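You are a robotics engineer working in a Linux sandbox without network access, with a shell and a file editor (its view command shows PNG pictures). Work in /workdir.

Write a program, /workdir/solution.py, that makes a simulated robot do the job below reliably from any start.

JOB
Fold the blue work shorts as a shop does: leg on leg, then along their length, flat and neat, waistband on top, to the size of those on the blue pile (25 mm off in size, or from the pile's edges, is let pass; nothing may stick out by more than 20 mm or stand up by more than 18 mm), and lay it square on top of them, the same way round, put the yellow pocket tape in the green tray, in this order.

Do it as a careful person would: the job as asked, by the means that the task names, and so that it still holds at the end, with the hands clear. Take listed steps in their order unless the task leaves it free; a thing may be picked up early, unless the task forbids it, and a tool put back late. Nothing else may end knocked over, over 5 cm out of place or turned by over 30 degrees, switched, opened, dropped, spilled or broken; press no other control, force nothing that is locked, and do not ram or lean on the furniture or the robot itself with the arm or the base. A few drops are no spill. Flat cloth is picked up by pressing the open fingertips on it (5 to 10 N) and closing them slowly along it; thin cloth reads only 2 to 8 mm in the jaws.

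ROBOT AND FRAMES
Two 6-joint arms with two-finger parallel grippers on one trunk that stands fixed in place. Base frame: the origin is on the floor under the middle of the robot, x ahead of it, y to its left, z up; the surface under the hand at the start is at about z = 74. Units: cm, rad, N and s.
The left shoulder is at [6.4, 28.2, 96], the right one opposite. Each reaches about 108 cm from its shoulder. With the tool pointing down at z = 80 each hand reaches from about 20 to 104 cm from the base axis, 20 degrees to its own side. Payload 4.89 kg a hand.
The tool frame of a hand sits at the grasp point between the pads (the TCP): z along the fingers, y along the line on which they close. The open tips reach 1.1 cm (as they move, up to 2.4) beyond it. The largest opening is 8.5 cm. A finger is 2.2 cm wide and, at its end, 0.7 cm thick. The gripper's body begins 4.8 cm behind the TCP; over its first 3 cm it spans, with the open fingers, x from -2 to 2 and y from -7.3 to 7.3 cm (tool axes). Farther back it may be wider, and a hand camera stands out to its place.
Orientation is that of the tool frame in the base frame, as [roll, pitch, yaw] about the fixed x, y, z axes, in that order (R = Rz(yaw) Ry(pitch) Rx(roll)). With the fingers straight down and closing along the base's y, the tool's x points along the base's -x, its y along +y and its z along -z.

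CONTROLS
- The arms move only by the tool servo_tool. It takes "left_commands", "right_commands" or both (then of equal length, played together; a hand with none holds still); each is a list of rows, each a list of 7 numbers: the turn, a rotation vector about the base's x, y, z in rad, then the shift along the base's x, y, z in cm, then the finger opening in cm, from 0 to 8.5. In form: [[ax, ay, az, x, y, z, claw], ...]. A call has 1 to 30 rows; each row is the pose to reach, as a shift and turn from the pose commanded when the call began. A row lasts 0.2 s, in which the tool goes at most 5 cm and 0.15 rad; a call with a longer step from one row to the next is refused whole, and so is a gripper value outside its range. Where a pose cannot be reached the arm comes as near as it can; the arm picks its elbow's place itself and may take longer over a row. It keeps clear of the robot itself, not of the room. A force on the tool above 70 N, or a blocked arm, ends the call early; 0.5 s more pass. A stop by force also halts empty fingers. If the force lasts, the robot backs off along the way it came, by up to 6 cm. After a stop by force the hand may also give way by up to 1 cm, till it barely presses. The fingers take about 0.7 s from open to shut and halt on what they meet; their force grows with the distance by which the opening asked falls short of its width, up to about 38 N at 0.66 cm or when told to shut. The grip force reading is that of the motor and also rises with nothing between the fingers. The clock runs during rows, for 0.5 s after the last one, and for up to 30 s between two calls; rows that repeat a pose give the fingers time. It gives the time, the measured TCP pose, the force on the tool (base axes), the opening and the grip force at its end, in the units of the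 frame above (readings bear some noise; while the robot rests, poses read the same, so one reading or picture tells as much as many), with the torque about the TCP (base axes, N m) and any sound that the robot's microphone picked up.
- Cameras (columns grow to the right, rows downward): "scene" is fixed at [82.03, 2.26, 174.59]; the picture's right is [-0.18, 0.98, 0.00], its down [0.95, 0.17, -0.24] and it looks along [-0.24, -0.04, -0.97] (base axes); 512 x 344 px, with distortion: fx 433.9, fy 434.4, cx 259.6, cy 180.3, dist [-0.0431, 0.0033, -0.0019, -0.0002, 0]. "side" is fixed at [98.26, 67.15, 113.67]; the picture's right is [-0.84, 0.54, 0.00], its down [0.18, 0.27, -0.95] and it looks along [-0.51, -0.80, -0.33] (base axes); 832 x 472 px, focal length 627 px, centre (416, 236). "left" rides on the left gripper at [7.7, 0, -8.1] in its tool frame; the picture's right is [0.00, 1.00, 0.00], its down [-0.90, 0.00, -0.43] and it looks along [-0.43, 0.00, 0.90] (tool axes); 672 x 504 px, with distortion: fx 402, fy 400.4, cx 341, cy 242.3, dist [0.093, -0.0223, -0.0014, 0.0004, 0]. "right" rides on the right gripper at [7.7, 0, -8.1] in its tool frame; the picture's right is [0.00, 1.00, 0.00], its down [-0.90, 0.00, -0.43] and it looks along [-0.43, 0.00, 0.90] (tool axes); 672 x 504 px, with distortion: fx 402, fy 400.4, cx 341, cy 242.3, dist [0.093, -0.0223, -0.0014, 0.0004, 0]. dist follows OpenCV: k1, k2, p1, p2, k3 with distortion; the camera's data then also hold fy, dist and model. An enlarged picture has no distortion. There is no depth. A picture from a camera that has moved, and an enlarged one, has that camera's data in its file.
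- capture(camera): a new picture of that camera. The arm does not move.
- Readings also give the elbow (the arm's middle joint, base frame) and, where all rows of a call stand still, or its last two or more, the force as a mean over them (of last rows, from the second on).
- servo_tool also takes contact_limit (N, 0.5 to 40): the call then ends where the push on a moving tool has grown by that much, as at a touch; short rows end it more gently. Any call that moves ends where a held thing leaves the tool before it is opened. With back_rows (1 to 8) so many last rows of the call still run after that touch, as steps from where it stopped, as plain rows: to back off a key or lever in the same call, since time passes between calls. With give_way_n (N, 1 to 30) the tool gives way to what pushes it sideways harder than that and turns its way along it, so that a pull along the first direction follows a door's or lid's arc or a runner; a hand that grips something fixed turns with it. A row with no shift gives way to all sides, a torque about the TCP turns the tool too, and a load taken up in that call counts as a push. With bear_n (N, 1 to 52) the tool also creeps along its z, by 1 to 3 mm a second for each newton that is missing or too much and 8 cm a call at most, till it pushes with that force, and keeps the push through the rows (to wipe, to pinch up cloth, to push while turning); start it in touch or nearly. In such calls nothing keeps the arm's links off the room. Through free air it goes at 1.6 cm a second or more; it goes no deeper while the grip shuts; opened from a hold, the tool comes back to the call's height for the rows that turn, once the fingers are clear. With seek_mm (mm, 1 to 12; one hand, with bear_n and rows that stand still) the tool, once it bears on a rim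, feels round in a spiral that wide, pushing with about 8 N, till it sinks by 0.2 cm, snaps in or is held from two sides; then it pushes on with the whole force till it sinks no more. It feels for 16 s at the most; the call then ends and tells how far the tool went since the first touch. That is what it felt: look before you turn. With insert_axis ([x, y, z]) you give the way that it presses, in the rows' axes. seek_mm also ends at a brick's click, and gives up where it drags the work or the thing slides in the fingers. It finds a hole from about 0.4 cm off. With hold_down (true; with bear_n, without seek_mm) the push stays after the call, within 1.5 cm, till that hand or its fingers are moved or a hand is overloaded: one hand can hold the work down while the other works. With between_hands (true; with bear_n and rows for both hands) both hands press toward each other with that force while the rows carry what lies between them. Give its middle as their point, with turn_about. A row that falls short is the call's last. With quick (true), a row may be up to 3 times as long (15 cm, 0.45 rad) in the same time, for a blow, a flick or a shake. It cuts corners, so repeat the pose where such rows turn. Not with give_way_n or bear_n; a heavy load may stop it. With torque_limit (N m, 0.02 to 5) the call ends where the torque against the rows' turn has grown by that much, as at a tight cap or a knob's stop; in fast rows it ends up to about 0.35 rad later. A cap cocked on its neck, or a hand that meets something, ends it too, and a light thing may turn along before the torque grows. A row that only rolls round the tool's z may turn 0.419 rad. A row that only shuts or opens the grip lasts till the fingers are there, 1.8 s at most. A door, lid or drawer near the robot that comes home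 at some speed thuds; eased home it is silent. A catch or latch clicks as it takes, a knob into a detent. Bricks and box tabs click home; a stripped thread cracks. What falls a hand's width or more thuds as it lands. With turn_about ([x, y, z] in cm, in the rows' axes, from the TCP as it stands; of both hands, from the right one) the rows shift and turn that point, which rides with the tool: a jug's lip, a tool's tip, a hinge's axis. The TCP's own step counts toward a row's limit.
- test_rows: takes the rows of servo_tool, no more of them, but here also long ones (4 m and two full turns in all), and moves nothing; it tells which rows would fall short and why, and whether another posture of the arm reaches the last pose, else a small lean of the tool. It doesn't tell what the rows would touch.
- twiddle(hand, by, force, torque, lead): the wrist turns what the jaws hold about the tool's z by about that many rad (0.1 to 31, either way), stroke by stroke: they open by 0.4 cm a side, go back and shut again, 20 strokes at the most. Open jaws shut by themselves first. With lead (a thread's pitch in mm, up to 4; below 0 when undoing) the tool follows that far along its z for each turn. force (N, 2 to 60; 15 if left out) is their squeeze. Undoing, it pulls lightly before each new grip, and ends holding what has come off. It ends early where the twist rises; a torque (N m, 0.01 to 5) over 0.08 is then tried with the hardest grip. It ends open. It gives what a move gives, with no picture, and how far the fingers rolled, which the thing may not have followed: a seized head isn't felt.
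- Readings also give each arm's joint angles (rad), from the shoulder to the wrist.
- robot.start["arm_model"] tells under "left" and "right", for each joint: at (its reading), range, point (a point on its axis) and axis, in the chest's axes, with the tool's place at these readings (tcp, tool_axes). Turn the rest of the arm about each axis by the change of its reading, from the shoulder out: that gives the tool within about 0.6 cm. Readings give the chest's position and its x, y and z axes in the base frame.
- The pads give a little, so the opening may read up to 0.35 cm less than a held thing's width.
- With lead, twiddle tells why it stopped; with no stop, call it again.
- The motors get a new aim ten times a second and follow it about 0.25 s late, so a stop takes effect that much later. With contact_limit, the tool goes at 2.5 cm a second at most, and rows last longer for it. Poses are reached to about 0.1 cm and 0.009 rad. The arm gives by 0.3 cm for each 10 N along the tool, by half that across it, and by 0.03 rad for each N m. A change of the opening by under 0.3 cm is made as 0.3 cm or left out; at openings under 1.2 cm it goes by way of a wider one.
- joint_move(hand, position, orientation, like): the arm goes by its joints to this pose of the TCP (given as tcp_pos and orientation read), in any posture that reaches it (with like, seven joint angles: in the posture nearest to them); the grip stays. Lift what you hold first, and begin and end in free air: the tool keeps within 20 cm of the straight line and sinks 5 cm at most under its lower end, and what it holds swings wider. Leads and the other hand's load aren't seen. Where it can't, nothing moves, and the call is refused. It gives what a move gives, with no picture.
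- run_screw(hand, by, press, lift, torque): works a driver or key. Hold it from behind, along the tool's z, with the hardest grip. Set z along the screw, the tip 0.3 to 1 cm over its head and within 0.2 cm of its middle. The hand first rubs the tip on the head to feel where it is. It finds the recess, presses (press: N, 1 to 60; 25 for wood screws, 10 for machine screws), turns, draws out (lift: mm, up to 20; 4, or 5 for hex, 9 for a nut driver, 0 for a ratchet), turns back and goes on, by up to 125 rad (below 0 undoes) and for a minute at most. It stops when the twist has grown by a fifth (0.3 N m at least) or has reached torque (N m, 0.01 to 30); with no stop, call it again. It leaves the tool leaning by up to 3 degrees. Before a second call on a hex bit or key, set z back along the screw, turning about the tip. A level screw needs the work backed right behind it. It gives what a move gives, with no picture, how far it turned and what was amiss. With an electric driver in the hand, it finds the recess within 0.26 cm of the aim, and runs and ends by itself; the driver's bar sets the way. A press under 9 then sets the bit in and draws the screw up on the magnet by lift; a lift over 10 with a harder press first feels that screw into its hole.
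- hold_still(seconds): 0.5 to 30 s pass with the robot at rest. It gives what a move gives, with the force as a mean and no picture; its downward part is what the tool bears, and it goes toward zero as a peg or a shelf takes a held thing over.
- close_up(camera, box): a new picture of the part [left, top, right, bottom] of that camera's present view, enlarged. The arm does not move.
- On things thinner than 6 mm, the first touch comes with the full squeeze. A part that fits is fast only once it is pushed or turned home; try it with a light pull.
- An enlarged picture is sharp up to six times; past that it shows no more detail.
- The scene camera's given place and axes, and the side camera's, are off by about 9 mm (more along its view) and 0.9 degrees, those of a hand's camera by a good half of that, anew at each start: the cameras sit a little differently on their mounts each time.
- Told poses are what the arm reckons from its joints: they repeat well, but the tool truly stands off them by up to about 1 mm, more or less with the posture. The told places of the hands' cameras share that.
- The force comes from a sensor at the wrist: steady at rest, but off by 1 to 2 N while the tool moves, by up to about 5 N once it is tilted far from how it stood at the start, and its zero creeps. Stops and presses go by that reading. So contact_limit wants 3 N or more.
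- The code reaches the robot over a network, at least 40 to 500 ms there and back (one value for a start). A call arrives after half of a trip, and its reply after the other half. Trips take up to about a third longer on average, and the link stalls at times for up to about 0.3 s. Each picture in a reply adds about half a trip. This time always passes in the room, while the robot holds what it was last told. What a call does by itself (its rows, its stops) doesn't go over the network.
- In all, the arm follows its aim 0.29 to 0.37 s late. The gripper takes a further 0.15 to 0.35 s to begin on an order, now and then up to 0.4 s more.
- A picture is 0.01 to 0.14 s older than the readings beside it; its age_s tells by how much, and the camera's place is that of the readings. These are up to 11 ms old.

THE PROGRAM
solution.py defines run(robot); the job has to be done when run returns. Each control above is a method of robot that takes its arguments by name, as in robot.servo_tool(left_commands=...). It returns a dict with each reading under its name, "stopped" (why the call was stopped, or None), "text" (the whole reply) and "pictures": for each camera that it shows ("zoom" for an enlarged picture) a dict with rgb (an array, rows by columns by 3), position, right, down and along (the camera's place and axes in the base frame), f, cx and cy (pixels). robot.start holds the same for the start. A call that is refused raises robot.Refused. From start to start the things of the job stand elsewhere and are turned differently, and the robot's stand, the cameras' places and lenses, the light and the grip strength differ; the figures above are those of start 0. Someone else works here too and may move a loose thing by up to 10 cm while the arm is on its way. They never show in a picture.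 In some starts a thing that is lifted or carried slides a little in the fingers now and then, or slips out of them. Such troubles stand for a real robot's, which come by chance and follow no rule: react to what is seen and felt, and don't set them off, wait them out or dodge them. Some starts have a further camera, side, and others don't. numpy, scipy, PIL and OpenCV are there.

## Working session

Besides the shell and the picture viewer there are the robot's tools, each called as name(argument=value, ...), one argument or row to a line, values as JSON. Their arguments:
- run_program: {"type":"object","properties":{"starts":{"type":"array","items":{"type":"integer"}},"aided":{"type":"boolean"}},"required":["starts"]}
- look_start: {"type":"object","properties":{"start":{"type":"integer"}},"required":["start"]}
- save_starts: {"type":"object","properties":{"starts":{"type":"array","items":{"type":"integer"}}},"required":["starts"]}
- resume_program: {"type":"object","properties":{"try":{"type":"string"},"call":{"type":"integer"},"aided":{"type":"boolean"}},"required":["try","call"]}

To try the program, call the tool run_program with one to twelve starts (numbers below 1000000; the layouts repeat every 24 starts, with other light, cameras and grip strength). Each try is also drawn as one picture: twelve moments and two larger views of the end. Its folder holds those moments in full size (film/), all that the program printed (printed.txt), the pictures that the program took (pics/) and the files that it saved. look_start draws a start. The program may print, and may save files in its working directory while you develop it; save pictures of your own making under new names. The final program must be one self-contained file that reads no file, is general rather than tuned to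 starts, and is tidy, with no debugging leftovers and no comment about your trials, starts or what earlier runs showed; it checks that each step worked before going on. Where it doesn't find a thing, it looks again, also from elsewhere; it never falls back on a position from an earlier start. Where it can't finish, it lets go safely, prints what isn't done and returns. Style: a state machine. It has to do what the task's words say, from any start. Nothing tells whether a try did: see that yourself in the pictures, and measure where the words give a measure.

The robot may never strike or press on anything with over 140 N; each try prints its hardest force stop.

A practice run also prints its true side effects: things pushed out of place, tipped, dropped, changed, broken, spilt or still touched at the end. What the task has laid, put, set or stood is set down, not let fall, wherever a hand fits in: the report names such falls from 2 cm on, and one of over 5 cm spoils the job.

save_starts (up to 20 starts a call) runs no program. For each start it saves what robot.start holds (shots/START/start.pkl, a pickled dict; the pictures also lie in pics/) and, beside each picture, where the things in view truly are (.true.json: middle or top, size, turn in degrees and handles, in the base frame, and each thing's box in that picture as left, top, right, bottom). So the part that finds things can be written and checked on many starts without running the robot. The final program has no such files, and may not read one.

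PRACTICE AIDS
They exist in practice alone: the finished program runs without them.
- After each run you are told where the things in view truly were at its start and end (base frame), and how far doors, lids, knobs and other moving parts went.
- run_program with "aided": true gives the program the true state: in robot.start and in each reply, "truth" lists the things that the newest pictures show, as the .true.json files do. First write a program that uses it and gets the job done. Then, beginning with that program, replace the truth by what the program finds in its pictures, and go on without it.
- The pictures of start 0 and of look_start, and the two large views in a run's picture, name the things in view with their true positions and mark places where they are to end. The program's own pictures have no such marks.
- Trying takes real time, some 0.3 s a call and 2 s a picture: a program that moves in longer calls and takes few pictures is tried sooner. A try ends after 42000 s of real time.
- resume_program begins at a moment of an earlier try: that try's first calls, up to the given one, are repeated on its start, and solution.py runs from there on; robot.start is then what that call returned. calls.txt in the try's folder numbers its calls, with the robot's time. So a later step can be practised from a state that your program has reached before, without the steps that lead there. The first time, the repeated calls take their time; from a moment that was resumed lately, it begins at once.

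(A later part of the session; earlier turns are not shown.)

```bash
cd /workdir/dev; cat s27.py; echo ------; cat fz1.py; echo ------; cat ideal.py; echo -----; cat e18.py; echo ----; cat all.sh; cat mk.sh
```

```text
"""each look after a spread: seam in the lay's frame, the tests, the verdict"""
import sys,glob,re
sys.path.insert(0,'/workdir/dev')
from core import *
for d in sorted(sum([glob.glob(f'/workdir/runs/{r}_*') for r in sys.argv[1].split(',')],[])):
    L=open(d+'/log.txt').read().split('\n'); k=0
    for i,l in enumerate(L):
        if l.startswith('area') and 'lay None' not in l and 'seam None' not in l:
            q=eval(l[l.index('seam')+5:l.index(' lay ')].replace('array','np.array')); lay=eval(l[l.index(' lay ')+5:].replace('array','np.array')); f=Frame(*lay[:2]); k+=1
            nxt=next(x for x in L[i:] if x.startswith('=='))[3:]
            if k>1: print(d[-12:],k,'lay',lay[0],'%.0f'%lay[1],'span %.0f'%dist(*lay[2]),'waist',np.round(f.local(q[0]),1),'crotch',np.round(f.local(q[2]),1),'yaw %.0f'%(q[1]-lay[1]),'rise %.1f'%q[3],q[4],'band %.1f'%q[6],'notch %.1f'%lay[3],nxt)
------
"""planner fuzz over layouts: spread plans for any grip, doubling plans for seams near the usual place"""
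import sys,time
sys.path.insert(0,'/workdir/dev')
from mock import *
os.makedirs('/tmp/mock/x',exist_ok=True); os.chdir('/tmp/mock/x')
spec=importlib.util.spec_from_file_location('sol','/workdir/solution.py'); sol=importlib.util.module_from_spec(spec); spec.loader.exec_module(sol)
globals().update({k:v for k,v in vars(sol).items() if not k.startswith('__')})
class Stop(Exception): pass
rng=np.random.default_rng(0)
for n in map(int,sys.argv[1].split(',')):
    m=Mock(n,None,()); j=Job(m); H=j.hands; sc=j.scene
    T=Frame(m.table.mean(0),heading(m.table[1]-m.table[0]))
    restore(j,{},(m.pile.origin,m.pile.yaw),(m.tray.origin,m.tray.yaw),m.tray.origin+18*T.b,(T.origin,T.yaw,[30.8,55]))
    out=[]
    for even,hems in ((False,False),(True,True),(True,False)):
        f=sc.place_to_spread(even,hems); R=[]
        for span in (12,22,30,38,46,54):
            H.twist={h:rng.uniform(-180,180) for h in HANDS}
            try:
                far=H.farthest_abreast(f,(span,58.),52.); prof=j.SHAKE_OUT if f.local(far.origin)[0]>40.5 else j.SWING_OUT-(0,0 if even else 3)
                for s in (span,span-.5,(span+58)/2,58.): P=H.shake(far,s,prof)
                bad=sum(not H.arm[h].reaches(p[h].pos,p[h].rot,0.) for p in P for h in HANDS)
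                R.append('%.0f%s%s'%(f.local(far.origin)[0],'/%.0f'%(far.yaw-f.yaw) if far.yaw!=f.yaw else '','!%d'%bad if bad else ''))
            except Trouble: R.append('FAIL')
        out.append(' '.join(R))
    f=sc.place_to_spread(True,True); D=[]
    def stop(*a,**k): D.append('t%d'%max(round(np.degrees(np.arccos(min(1,-p.pose.rot[2,2])))) for p in a[0].values()))
    j.pinch=stop; j.shorts=type('S',(),{'band':lambda s,x:4.2})()
    t=time.process_time()
    for da,db,dy in ((36,3,-5),(33,5,-10),(39,0,3),(36,-3,0)):
        seam=Frame(f.place((da,db)),f.yaw+dy); j.seam=seam,seam.place((-28.3,0)); r=j.leg_on_leg()
        D[-1:]=[D[-1]+j.waist_hand[0].upper()+'%s run%.0f'%(np.round(j.doubled.origin).astype(int).tolist(),min(dist(j.drape[0][h].tip[:2],j.drape[-1][h].tip[:2]) for h in HANDS))] if r is State.LAY_DOUBLED else D[-1:]+['NONE']
    print(n,' | '.join(out),'||',' '.join(D),'cpu %.1f'%((time.process_time()-t)/4),flush=True)
------
"""mock with the cloth set to its ideal state after each step: checks reach and plans per layout"""
from mock import *
def go(n,slips=()):
    d=f'/tmp/mock/{n}'; os.makedirs(d,exist_ok=True); os.chdir(d); os.system('rm -f *')
    spec=importlib.util.spec_from_file_location('sol','/workdir/solution.py'); sol=importlib.util.module_from_spec(spec); spec.loader.exec_module(sol)
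    m=Mock(n,None,slips); S=sol.State; notes=[]
    def put(frame,ab,z=74.3): c=m.cloth; c.x=np.c_[frame.place(ab),np.full(len(ab),z)]; c.v[:]=0; c.awake=0
    class J(sol.Dev):
        FORCED=0
        def step(s,state):
            w=len(m.warn); nxt=super().step(state); a,b=-m.cloth.uv[:,0],m.cloth.uv[:,1]; sc=s.scene
            if state is S.SPREAD:
                span=50. if s.visits[state]==1 else 54.5; f=sc.place_to_spread(s.tail==s.LONG_TAIL,s.by_hems); t=np.clip((-a-28.7)/17.8,0,1); s.lay=sol.Lay(f,list(f.place([(0,-span/2),(0,span/2)])+max(1-sc.table.clearance(f.origin),0)*f.a))
                if span==50: A=37+np.maximum(a,-28.7)-t*(10*abs(b)/29.7); B=b*(1+t*0.15)*(span/63)*np.interp(a,(-28,0),(1.15,0.45))
                else: A=44.4+np.maximum(a,-28.7-17.8*abs(b)/29.7); B=b
                put(f,np.c_[A,B]); notes.append('spread %s %.0f over %.0f'%(f.origin,f.yaw,-sc.table.clearance(f.origin)))
            if state is S.LAY_DOUBLED and nxt is S.CHECK_LEGS: put(s.doubled,np.c_[a,abs(b)]); notes.append('double %s %.0f hem %s'%(s.doubled.origin,s.doubled.yaw,sc.table.clearance(s.doubled.place([(-46.5,5.5),(-46.5,29.7)]))))
            if state is S.FLING:
                put(sc.pile,np.c_[abs(a+26.8)+5.5,abs(b)],77.8); g=sol.far_edge(s.body.capture('scene'),sc.pile,sc.table)-s.pile_edge; notes.append('lanes %d %d'%((~np.isnan(g)).sum(),(~np.isnan(s.pile_edge)).sum())); nxt=S.STACK
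            if state is S.STACK: put(sc.pile,np.c_[abs(a+26.8),abs(b)],77.8)
            if len(m.warn)>w:
                ws=[x for x in m.warn[w:] if 'overstretch' not in x]
                if ws: notes.append('WARN %s %s'%(state.name,ws[::max(1,len(ws)//2)][:3]))
            return nxt
        def swing(s,reach,span):
            r=super().swing(reach,span); s.reach=reach; return r
        def pinch(s,pinches,**k):
            if s.trail[-1] in ('LEG_ON_LEG','FOLD'): notes.append('tilt %s'%([round(np.degrees(np.arccos(min(1,-p.pose.rot[2,2])))) for p in pinches.values()]))
            super().pinch(pinches,**k)
    j=J(m); old=j.hands.longest_drape
    def ld(ends,drag,depth,longest,roll=0.0):
        p=old(ends,drag,depth,longest,roll)
        if p: notes.append('run%.0f'%min(sol.dist(p[0][h].tip[:2],p[-1][h].tip[:2]) for h in p[0]))
        return p
    j.hands.longest_drape=ld; j.run(); print('## layout',n,'reach',getattr(j,'reach',None),'|',' | '.join(notes))
for n in map(int,sys.argv[1].split(',')): go(n,[float(x) for x in sys.argv[2].split(',')] if len(sys.argv)>2 else ())
-----
class Dev(Logged):
    CAP = 260.0
    MOST_STACKINGS = 1
    def __init__(s, robot):
        super().__init__(robot); old = s.hands.check_holds; s.n = 0
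        def check(hands=HANDS):
            if s.spy.tag == 'LAY_DOUBLED' and s.hands.tips()['left'][2] > 90: s.snap('side', 'scene')
            old(hands)
        s.hands.check_holds = check
    def step(s, state):
        if state in (State.FOLD, State.FLING, State.STACK, State.SMOOTH, State.LAY_DOUBLED, State.CHECK_LEGS, State.LEG_ON_LEG): s.CAP += 14
        if s.visits[State.UNSTACK] and state is State.LEG_ON_LEG: print('unstack test over'); return State.GIVE_UP
        nxt = super().step(state)
        if state is State.FOLD: log('skew', s.skew); print('skew %.1f' % s.skew)
        if state in (State.FLING, State.STACK, State.SMOOTH): log('on pile', s.own(s.scene.pile)); print(state.name, s.swings, nxt.name, s.own(s.scene.pile)[:120])
        if state is State.STACK: s.snap('scene', 'side')
        if state is State.CHECK_LEGS: print('doubled', nxt.name, s.own(s.doubled)[:120])
        if state is State.CHECK_STACK:
            log('truth', s.spy.truth); s.snap('side')
            if s.layout in (1, 4) and s.spy.last['time'] < 230: s.CAP = s.spy.last['time'] + 60; return State.UNSTACK
        return nxt
def run(robot): Dev(robot).run()
----
cd /workdir/dev; sh mk.sh ${3:-e14.py}
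(python3 ideal.py $1 > /tmp/m1.txt 2>&1 &  python3 ideal.py $2 > /tmp/m2.txt 2>&1; wait); cat /tmp/m1.txt /tmp/m2.txt | grep -v '^STACK [0-9]\|^SMOOTH [0-9]\|^skew\|^FLING [0-9]\|^doubled' | uniq -c | sed 's/^ *1 //; s/SURVEY CALIBRATE[ PARK_TAPE]* INSPECT LIFT_HEAP TAKE_TAIL SPREAD INSPECT/../; s/LEG_ON_LEG LAY_DOUBLED CHECK_LEGS FOLD FLING STACK SMOOTH CHECK_STACK STOW_TAPE CHECK_TAPE/OK/' | cut -c1-520
cd /workdir/dev; cat core.py job.py dbg.py $1 > ../solution.py
```

```bash
cd /workdir/dev; cat dbg.py; python3 s27.py 015,016,017,018,020,021
```

```text
import time, pickle, traceback
np.set_printoptions(precision=1, suppress=True, linewidth=220, legacy='1.25')
T0 = time.time()
LOG = open('log.txt', 'w')
def log(*a): print(*a, file=LOG, flush=True)
def r1(v): return np.round(np.array(v, float), 1).tolist()
HEAPS = {0: (87.1, 3.3), 1: (76.9, -0.4), 2: (91.5, 17.5), 3: (76.5, -0.6), 4: (77.9, 15.9), 5: (88.6, 5.3), 6: (46.7, 5.7), 7: (84.2, 0.5), 8: (84.7, -3.9), 9: (77.6, -0.5), 10: (81.2, -0.4), 11: (58.1, 1.4), 12: (78.3, 5.8), 13: (81.3, 4.2), 14: (90.3, 14.0), 15: (74.2, 2.3), 16: (74.3, 0.9), 17: (79.1, 6.2), 18: (75.4, 16.9), 19: (75.6, 7.8), 20: (86.5, 16.5), 21: (60.2, 0.4), 22: (84.6, 5.6), 23: (89.9, -2.8)}
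class Spy:
    """dev only: logs every call"""
    def __init__(s, robot):
        s.r = robot; s.start = {'arm_model': {h: {'point': [[6.0, 42.0 * SIDE[h], 0.0]]} for h in HANDS}, 'chest position': [0, 0, 96.0], **robot.start}; s.Refused = robot.Refused; s.n = 0; s.last = robot.start; s.truth = robot.start.get('truth'); s.tag = ''; s.known = None; s.body = None
    def shorts(s):
        for t in s.truth or []:
            if 'own_corners' in t: s.known = t
        return s.known
    def __getattr__(s, name):
        def call(**kw):
            r = getattr(s.r, name)(**kw); s.n += 1
            s.truth = r.get('truth', s.truth)
            if name == 'capture':
                p = dict(r['pictures'][kw['camera']]); l = s.last
                p['state'] = {k: v for k, v in l.items() if k.startswith(('left_', 'right_'))}; p['truth'] = s.truth; p['camera'] = kw['camera']; p['tag'] = s.tag
                p['mounting'] = s.body.mounting.get(kw['camera'], np.zeros(6))
                p['rgb'] = cv2.imencode('.png', p['rgb'], [cv2.IMWRITE_PNG_COMPRESSION, 1])[1]
                pickle.dump(p, open('cap%03d.pkl' % s.n, 'wb'))
                log('  #%d capture %s %s' % (s.n, kw['camera'], s.tag))
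            elif 'left_tcp_pos' in r:
                s.last = r
                n = len(kw.get('left_commands', kw.get('right_commands', [])))
                log('  #%d rows %d wall %.0f t %.1f' % (s.n, n, time.time() - T0, r['time']), (r['stopped'] or '')[:110],
                    *['%s %s F%s o%.2f' % (h[0].upper(), np.array(r[h + '_tcp_pos']), np.array(r[h + '_wrist_force']), r[h + '_opening']) for h in HANDS if h + '_commands' in kw])
                for line in r['text'].split('\n'):
                    if any(w in line for w in ('out of reach', 'short by', 'sound', 'heard', 'slip', 'left the')): log('     !', line[:220])
                t = s.shorts()
                if t: log('       own', t['own_corners'], 'neck', t['neck'], 'top', t['top_z'], 'open', t['lies_open'])
            return r
        return call
def gaze(eye, target):
    sight = unit(target - eye); y = unit(np.cross(UP, sight)); z = turn(y, 15.5) @ sight
    rot = np.column_stack([np.cross(y, z), y, z]); return Pose(eye - rot @ Body.CAMERA, rot, WIDE)
class Logged(Job):
    CAP = 270.0
    def __init__(s, robot):
        s.spy = Spy(robot); super().__init__(s.spy); s.spy.body = s.body; t = s.spy.shorts()
        s.layout = robot.layout if type(robot).__name__ == 'Mock' else t and min(HEAPS, key=lambda n: dist(HEAPS[n], t['centre'][:2]))
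        s.trail = []
    def tag(s, t): s.spy.tag = t; log('==', t)
    def snap(s, *cams):
        for c in cams:
            try: s.body.capture(c)
            except s.spy.Refused: pass
    def own(s, frame):
        t = s.spy.shorts()
        if not t: return ''
        f = lambda q: r1([*frame.local(q[:2]), q[2]])
        return 'C %s W %s %s H %s %s top %s box %s' % (f(t['neck']), *[f(t['own_corners'][k]) for k in (2, 3, 0, 1)], t['top_z'], [f(q)[:2] for q in t.get('corners', [])])
    def step(s, state):
        s.tag(state.name); s.trail.append(state.name)
        if s.spy.last['time'] > s.CAP and state not in (State.CHECK_STACK, State.STOW_TAPE, State.CHECK_TAPE): print('time cap'); return State.GIVE_UP
        try: nxt = super().step(state)
        except (Trouble, s.spy.Refused) as e: log('TROUBLE', repr(e)[:300]); s.tag('trouble'); s.snap('scene', 'side'); raise
        sc = s.scene
        if state is State.CALIBRATE:
            log('mount', {h: np.round(m, 2).tolist() for h, m in s.body.mounting.items()}, 'pile', sc.pile.origin, sc.pile.yaw, 'tray', sc.tray.origin, sc.tray.yaw, 'tape', sc.tape.origin, 'table', sc.table.middle, sc.table.yaw, sc.table.half)
            log([t for t in s.spy.truth or [] if 'own_corners' not in t])
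        if state is State.INSPECT and s.shorts: log('area', s.shorts.area, 'seam', s.seam and (s.seam[0].origin, s.seam[0].yaw, s.seam[1], dist(s.seam[0].origin, s.seam[1]), r1(s.shorts.widths(s.seam[0])), 'band', s.shorts.band(s.seam[0])), 'lay', s.lay and (s.lay.frame.origin, s.lay.frame.yaw, s.lay.ends, s.shorts.notch(*s.lay.ends)))
        if state in (State.LAY_DOUBLED, State.CHECK_LEGS) and s.doubled: log('doubled', s.doubled.origin, s.doubled.yaw, s.own(s.doubled), 'twist', s.hands.twist)
        if state is State.CHECK_LEGS and s.shorts:
            shape = s.doubled.place(HALF_SHORTS); log('lacks', s.shorts.lacks(shape, sc.table), 'beyond', s.shorts.beyond(shape), 'pile', sc.pile.origin, sc.pile.yaw); s.snap('side')
        return nxt
    def run(s):
        try: super().run()
        except Exception: log(traceback.format_exc()); print(traceback.format_exc()[-700:]); s.snap('scene', 'side', 'left', 'right')
        print(' '.join(s.trail), 't %.0f' % s.spy.last['time'])
def restore(s, mount, pile, tray, tape, table):
    s.body.mounting.update({h: np.array(m) for h, m in mount.items()}); sc = s.scene
    sc.pile, sc.tray, sc.tape = Frame(*pile), Frame(*tray), Frame(tape, 0.0)
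    t = sc.table = Table.__new__(Table); t.middle, t.yaw, t.half = np.array(table[0]), table[1], np.array(table[2])
    t.inward = direction(t.yaw); t.across = left_of(t.inward); t.mask = t.clearance(Grid.XY) > 0.0
    for h in HANDS:
        if s.body.opening(h) > 1.6: s.body.aim[h] = s.body.aim[h]._replace(grip=min(s.body.opening(h), WIDE))
R36 = ({'left': [0.17, -0.08, -0.0, 0.07, 0.23, -0.05], 'right': [-0.17, 0.27, 0.29, 0.32, 0.29, 0.09]}, ([73.3, -18.2], -17.3), ([55.4, -35.9], 90.0), [52.9, -21.4], ([78.4, -6.4], 0.0, [30.8, 54.8]))Traceback (most recent call last):
  File "/workdir/dev/s27.py", line 11, in <module>
    if k>1: print(d[-12:],k,'lay',lay[0],'%.0f'%lay[1],'span %.0f'%dist(*lay[2]),'waist',np.round(f.local(q[0]),1),'crotch',np.round(f.local(q[2]),1),'yaw %.0f'%(q[1]-lay[1]),'rise %.1f'%q[3],q[4],'band %.1f'%q[6],'notch %.1f'%lay[3],nxt)
                                                                                                                                             ~^^^
IndexError: tuple index out of range
```

```bash
cd /workdir/dev; python3 s27.py 017,018,020,021; cat s21.py; cat s22.py
```

```text
017_start101 2 lay [61. 14.] -0 span 57 waist [39.9 18.2] crotch [ 1.7 18.5] yaw 0 rise 38.2 [[-10.9, -2.1, 0.5], [-10.9, -14.8, -15.3]] band 5.3 notch 0.3 REGRIP
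017_start101 3 lay [61. 14.] -0 span 58 waist [40.3 -4. ] crotch [11.7 -2. ] yaw 4 rise 28.7 [[-0.4, -0.5, -0.2], [-0.2, 1.2, 2.1]] band 5.5 notch 11.1 LEG_ON_LEG
017_start101 4 lay [61. 14.] -0 span 35 waist [19.6  3.8] crotch [-2.7  2.3] yaw -4 rise 22.4 [[-10.9, 3.8, -0.9], [5.5, 0.3, -15.2]] band 5.3 notch -2.0 REGRIP
017_start101 5 lay [61. 14.] -0 span 46 waist [34.4  1.3] crotch [ 17.6 -15.4] yaw -45 rise 23.7 [[-10.9, -14.8, -17.0], [8.7, 11.2, 7.4]] band 5.3 notch -3.2 REGRIP
017_start107 2 lay [43. 10.] -0 span 57 waist [32.2  6.8] crotch [4.  2.2] yaw -9 rise 28.5 [[-0.3, 0.0, 0.8], [0.3, 0.4, 4.1]] band 5.7 notch 4.2 LEG_ON_LEG
017_start107 3 lay [43. 10.] -0 span 58 waist [37.  -1.5] crotch [ 7.6 -0.4] yaw 2 rise 29.4 [[-0.3, -0.5, 0.6], [-2.6, -1.3, 1.0]] band 4.1 notch 7.4 REGRIP
017_start107 4 lay [43. 10.] -0 span 58 waist [35.1 -3.3] crotch [ 6.  -0.7] yaw 5 rise 29.2 [[-0.2, -0.1, 1.0], [-2.4, -0.7, 1.3]] band 4.2 notch 5.5 LEG_ON_LEG
017_start109 2 lay [51. 12.] 0 span 56 waist [39.  10.6] crotch [ 0.8 10.6] yaw 0 rise 38.2 [[-10.9, -7.0, -8.7], [-10.9, -13.3, -11.7]] band 5.3 notch -2.3 REGRIP
017_start109 3 lay [51. 12.] 0 span 58 waist [34.1 -5.3] crotch [ 6.6 -2.7] yaw 5 rise 27.7 [[-9.9, -3.5, -4.3], [-1.5, 1.0, 1.9]] band 4.9 notch 6.3 REGRIP
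017_start109 4 lay [51. 12.] 0 span 58 waist [30.9  9.7] crotch [4.3 2.5] yaw -15 rise 27.5 [[0.1, 1.0, 1.5], [0.5, 6.3, 5.0]] band 3.7 notch 4.3 REGRIP
017_start109 5 lay [49. 12.] 0 span 58 waist [36.9  2.6] crotch [ 8.8 -0.2] yaw -6 rise 28.2 [[0.2, 0.6, 1.4], [0.3, 0.4, 1.1]] band 3.7 notch 8.3 REGRIP
017_start109 6 lay [49. 12.] 0 span 58 waist [39.9  3.1] crotch [11.5  0.8] yaw -5 rise 28.5 [[0.6, 0.7, 1.2], [0.1, 0.1, 0.4]] band 4.0 notch 11.0 LEG_ON_LEG
/017_start96 2 lay [55. 16.] 0 span 47 waist [43.2  5.4] crotch [ 6.  14.7] yaw 14 rise 38.3 [[-10.9, -9.4, -8.6], [-10.9, -13.7, -12.5]] band 5.3 notch -0.8 REGRIP
/017_start96 3 lay [55. 16.] 0 span 58 waist [38.7  1.2] crotch [10.9  0.6] yaw -1 rise 27.8 [[-1.0, -0.7, -0.3], [0.3, 0.2, 1.2]] band 4.0 notch 10.0 REGRIP
/017_start96 4 lay [55. 16.] 0 span 58 waist [38.9  4. ] crotch [10.3  2.5] yaw -3 rise 28.6 [[-0.6, -0.1, 0.6], [-1.1, 0.1, 1.6]] band 4.4 notch 9.7 LEG_ON_LEG
/017_start99 2 lay [49. 12.] 0 span 58 waist [37.7 -2.6] crotch [ 8.5 -1.3] yaw 2 rise 29.2 [[-0.2, 1.1, 2.0], [-1.0, 0.7, 1.9]] band 5.0 notch 8.4 LEG_ON_LEG
018_start102 2 lay [39. 14.] -0 span 57 waist [32.1  7.3] crotch [3.8 2. ] yaw -11 rise 28.7 [[0.1, 1.0, 2.0], [-0.3, -0.7, 0.9]] band 5.6 notch 3.8 LEG_ON_LEG
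018_start102 3 lay [39. 14.] -0 span 58 waist [41.6 -0.1] crotch [13.  -0.1] yaw -0 rise 28.6 [[-3.0, -2.5, -2.3], [-0.5, -1.5, -0.6]] band 3.3 notch 11.8 REGRIP
018_start102 4 lay [39. 14.] -0 span 58 waist [37.4 -2.5] crotch [ 8.7 -2.2] yaw 1 rise 28.7 [[-4.2, -3.1, -3.2], [-0.3, -0.5, 0.8]] band 3.5 notch 8.0 REGRIP
018_start102 5 lay [39. 14.] -0 span 58 waist [38.7 -2.5] crotch [10. -2.] yaw 1 rise 28.7 [[-3.2, -2.9, -2.6], [0.5, 0.0, 0.7]] band 3.5 notch 9.0 REGRIP
018_start102 6 lay [39. 14.] -0 span 58 waist [38.6 -2.6] crotch [10.  -1.7] yaw 2 rise 28.7 [[-2.9, -2.6, -2.4], [0.7, -0.4, 0.5]] band 3.5 notch 9.0 LEG_ON_LEG
018_start102 7 lay [39. 14.] -0 span 47 waist [19.9  0.1] crotch [-0.5  3.1] yaw 9 rise 20.6 [[5.8, 4.1, -17.0], [-10.9, -2.5, -4.1]] band 4.0 notch -0.6 REGRIP
018_start102 8 lay [39. 14.] -0 span 40 waist [19.9  0.1] crotch [-0.5  3.1] yaw 9 rise 20.6 [[6.1, 3.5, -17.0], [-10.9, -14.8, -6.1]] band 4.0 notch 0.9 LIFT_HEAP
018_start125 2 lay [61. 12.] 5 span 30 waist [30.8 -0.6] crotch [21.1  1.8] yaw 15 rise 10.0 [[7.5, 4.9, 1.4], [1.6, -4.8, -11.3]] band 4.0 notch -2.7 REGRIP
018_start125 3 lay [61. 12.] 5 span 58 waist [35.4 -0.5] crotch [ 7. -2.] yaw -3 rise 28.4 [[-0.7, 0.6, 1.9], [-1.0, 0.5, 1.5]] band 4.5 notch 6.7 LEG_ON_LEG
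018_start128 2 lay [71. 20.] -50 span 52 waist [19.2  8.6] crotch [2.9 3.7] yaw -16 rise 17.0 [[-10.9, -14.8, -5.0], [-10.9, 2.6, -17.0]] band 4.0 notch -2.3 LIFT_HEAP
018_start128 3 lay [71. 18.] -45 span 48 waist [16.9  8.8] crotch [1.1 2.6] yaw -21 rise 17.0 [[-10.9, -2.4, 5.4], [3.5, -1.0, -17.0]] band 4.0 notch -0.3 LIFT_HEAP
018_start128 4 lay [71. 18.] -45 span 48 waist [14.4 -3.1] crotch [-2.3 -4.3] yaw -4 rise 16.7 [[9.8, 0.3, -17.0], [13.0, -6.6, -17.0]] band 4.0 notch 1.9 REGRIP
018_start128 5 lay [71. 20.] -50 span 57 waist [18.2 -3.7] crotch [-3.5 -0.8] yaw 8 rise 22.0 [[-0.7, 2.8, -6.0], [-2.7, -1.8, 5.5]] band 3.7 notch -2.2 REGRIP
/018_start98 2 lay [57. 22.] -5 span 58 waist [39.9 -0.1] crotch [11.1 -0.6] yaw -1 rise 28.8 [[-0.5, 0.2, 1.8], [-0.7, 0.5, 1.6]] band 5.5 notch 4.8 LEG_ON_LEG
020_start123 2 lay [49. 12.] -0 span 58 waist [35.7  4.9] crotch [7.  2.1] yaw -6 rise 28.8 [[-0.3, 0.4, 1.0], [-1.0, 0.1, 1.6]] band 5.8 notch 7.1 LEG_ON_LEG
020_start126 2 lay [39. 14.] 0 span 58 waist [33.4  6.6] crotch [4.8 1.8] yaw -10 rise 29.0 [[-0.7, 0.7, 1.7], [0.0, 0.3, 1.6]] band 6.0 notch 4.7 LEG_ON_LEG
020_start127 2 lay [69. 22.] -50 span 58 waist [39.   0.4] crotch [10.3 -0.3] yaw -2 rise 28.8 [[0.0, 0.2, 0.7], [0.6, -0.1, 0.3]] band 5.5 notch 9.5 LEG_ON_LEG
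020_start134 2 lay [55. 18.] 0 span 58 waist [34.9  5.1] crotch [7.3 0.9] yaw -9 rise 27.9 [[0.5, 1.3, 2.2], [0.5, -0.4, 1.1]] band 5.9 notch 4.0 LEG_ON_LEG
020_start152 2 lay [69. 20.] -50 span 58 waist [40.5 -1.2] crotch [10.8 -1.1] yaw 0 rise 29.8 [[-0.1, -0.1, 0.7], [0.6, -0.7, -0.5]] band 5.9 notch 10.5 LEG_ON_LEG
021_start121 2 lay [55. 14.] 0 span 58 waist [39.9 -0.8] crotch [10.8 -0.4] yaw 1 rise 29.1 [[-0.8, 0.9, 1.7], [-0.1, 0.3, 1.7]] band 6.0 notch 10.4 LEG_ON_LEG
021_start121 3 lay [55. 14.] 0 span 58 waist [38.6  1.3] crotch [9.1 3.4] yaw 4 rise 29.6 [[-2.4, 0.5, 2.5], [-1.9, -0.9, 0.8]] band 5.3 notch 8.7 REGRIP
021_start121 4 lay [55. 14.] 0 span 58 waist [38.9  2.5] crotch [9.6 0.7] yaw -3 rise 29.4 [[-0.7, 0.6, 2.2], [-0.1, 0.6, 2.1]] band 5.6 notch 8.9 LEG_ON_LEG
021_start124 2 lay [53. 26.] -10 span 58 waist [34.1  6. ] crotch [5.8 1.3] yaw -9 rise 28.6 [[-0.4, 0.6, 1.5], [0.1, 0.9, 6.7]] band 5.7 notch 5.0 REGRIP
021_start124 3 lay [53. 26.] -10 span 58 waist [37.9 -1.2] crotch [ 8.9 -0.3] yaw 2 rise 29.0 [[-0.2, 0.6, 1.2], [0.3, 1.1, 1.5]] band 5.5 notch 8.1 LEG_ON_LEG
021_start129 2 lay [61. 14.] 0 span 55 waist [35.9 -6. ] crotch [ 7.3 -2. ] yaw 8 rise 28.9 [[0.0, 0.5, 0.8], [-0.3, 0.7, 1.9]] band 5.8 notch 7.1 LEG_ON_LEG
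021_start140 2 lay [55. 18.] -0 span 58 waist [39.6 -2.2] crotch [10.6 -0.8] yaw 3 rise 29.1 [[0.1, 1.0, 2.4], [-0.5, 0.5, 1.8]] band 5.8 notch 7.0 LEG_ON_LEG
021_start146 2 lay [57. 18.] 10 span 56 waist [30.7  4. ] crotch [5.3 2.4] yaw -4 rise 25.5 [[0.2, -0.5, 0.0], [0.3, 0.0, 1.1]] band 5.7 notch 2.3 REGRIP
021_start146 3 lay [65. 22.] 0 span 48 waist [ 35.9 -18.5] crotch [ 24.4 -21.1] yaw -13 rise 11.8 [[-10.9, -14.8, -17.0], [7.4, 2.5, 9.0]] band 4.0 notch -0.8 REGRIP
021_start146 4 lay [65. 22.] 0 span 58 waist [27.  -1.4] crotch [4.8 3.3] yaw 12 rise 22.7 [[-10.9, 0.9, 7.9], [7.8, 4.1, 1.5]] band 4.0 notch 5.0 REGRIP
021_start158 2 lay [55. 20.] -0 span 58 waist [24.3 12.9] crotch [ 2.7 11.4] yaw -4 rise 21.7 [[5.9, 10.1, 9.0], [-10.9, -5.7, -16.6]] band 5.5 notch -0.5 REGRIP
021_start158 3 lay [61. 22.] -6 span 44 waist [37.1 -5.8] crotch [-1.  -2.1] yaw 6 rise 38.2 [[-10.9, -12.1, -8.8], [-10.9, -9.6, -9.8]] band 4.0 notch -1.5 REGRIP
021_start158 4 lay [61. 22.] -6 span 58 waist [30.6 10.7] crotch [4.9 2.6] yaw -18 rise 26.9 [[-0.2, 0.9, 1.5], [-1.7, -0.2, 0.5]] band 5.4 notch 4.7 LEG_ON_LEG
"""all lays: cache of (pics, lay, truth) for regrip studies"""
from r12 import *
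def lays(runs):
    out=[]
    num=lambda s:np.array([float(v) for v in re.findall(r'-?\d+\.?\d*',s)])
    for run in runs:
        try: sc=scene_of(run)
        except Exception as e: continue
        txt=open(f'/workdir/runs/{run}/log.txt').read().split('== '); k=0
        for i,blk in enumerate(txt):
            if not (blk.startswith('SPREAD') and i+1<len(txt) and txt[i+1].startswith('INSPECT')): continue
            C=re.findall(r'#(\d+) rows (\d+) .*? t ([\d.]+) .*?L (\[.*?\]).*?R (\[.*?\])',blk); ns=re.findall(r'#(\d+) capture',txt[i+1])
            m=re.search(r"lay \(array\((\[.*?\])\), (?:np.float64\()?(-?[\d.]+)\)?, \[array\((\[.*?\])\), array\((\[.*?\])\)",txt[i+1])
            if not m or len(ns)<2: continue
            k+=1; ps=[cap(f'/workdir/runs/{run}/cap{int(n):03d}.pkl') for n in ns[-2:]]
            t=[t for p in ps for t in p['truth'] or [] if 'own_corners' in t]
            if not t: continue
            out.append(dict(run=run,k=k,n=int(ns[-2]),pics=ps,frame=Frame(num(m[1]),float(m[2])),ends=[num(m[3]),num(m[4])],truth=t[-1],scene=sc,prev=txt[i-1].split('\n')[0]))
    return out
if __name__=='__main__':
    import os
    runs=sorted(os.path.basename(f) for r in sys.argv[1].split(',') for f in glob.glob(f'/workdir/runs/{r}*'))
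    D=lays(runs); pickle.dump(D,open('/tmp/lays.pkl','wb')); print(len(D),[(d['run'],d['k'],d['prev']) for d in D if d['k']==1])
from r12 import *
D=pickle.load(open('/tmp/lays.pkl','rb')); ims=[]
sel=eval('lambda d:'+sys.argv[1])
for d in filter(sel,D):
    sc=d['scene']; sh=sc.shorts(d['pics']); f=d['frame']
    if not sh: continue
    c=f.place((19,0)); S=4.6; im=zoom(d['pics'],c,(31,40),74.7,S,2.5,False); px=lambda p:(int((c[1]+40-p[1])*S),int((c[0]+31-p[0])*S))
    for e in d['ends']: cv2.drawMarker(im,px(e),(255,255,255),1,10)
    for h in HANDS: cv2.circle(im,px(sh.farthest(-SIDE[h]*f.b)),8,(255,0,255),1)
    l,r=sh.two_corners(f,0.8); cv2.line(im,px(l),px(r),(255,255,0),1)
    cv2.putText(im,'%s k%d sp%.0f n%.1f far%.0f n%.1f'%(d['run'].replace('start',''),d['k'],dist(*d['ends']),sh.notch(*d['ends']),dist(l,r),sh.notch(l,r)),(3,im.shape[0]-6),0,0.5,(0,0,0),3)
    cv2.putText(im,'%s k%d sp%.0f n%.1f far%.0f n%.1f'%(d['run'].replace('start',''),d['k'],dist(*d['ends']),sh.notch(*d['ends']),dist(l,r),sh.notch(l,r)),(3,im.shape[0]-6),0,0.5,(0,255,255),1); ims.append(im)
print(len(ims)); cv2.imwrite('/tmp/a.png',mont(ims,5,368))
```

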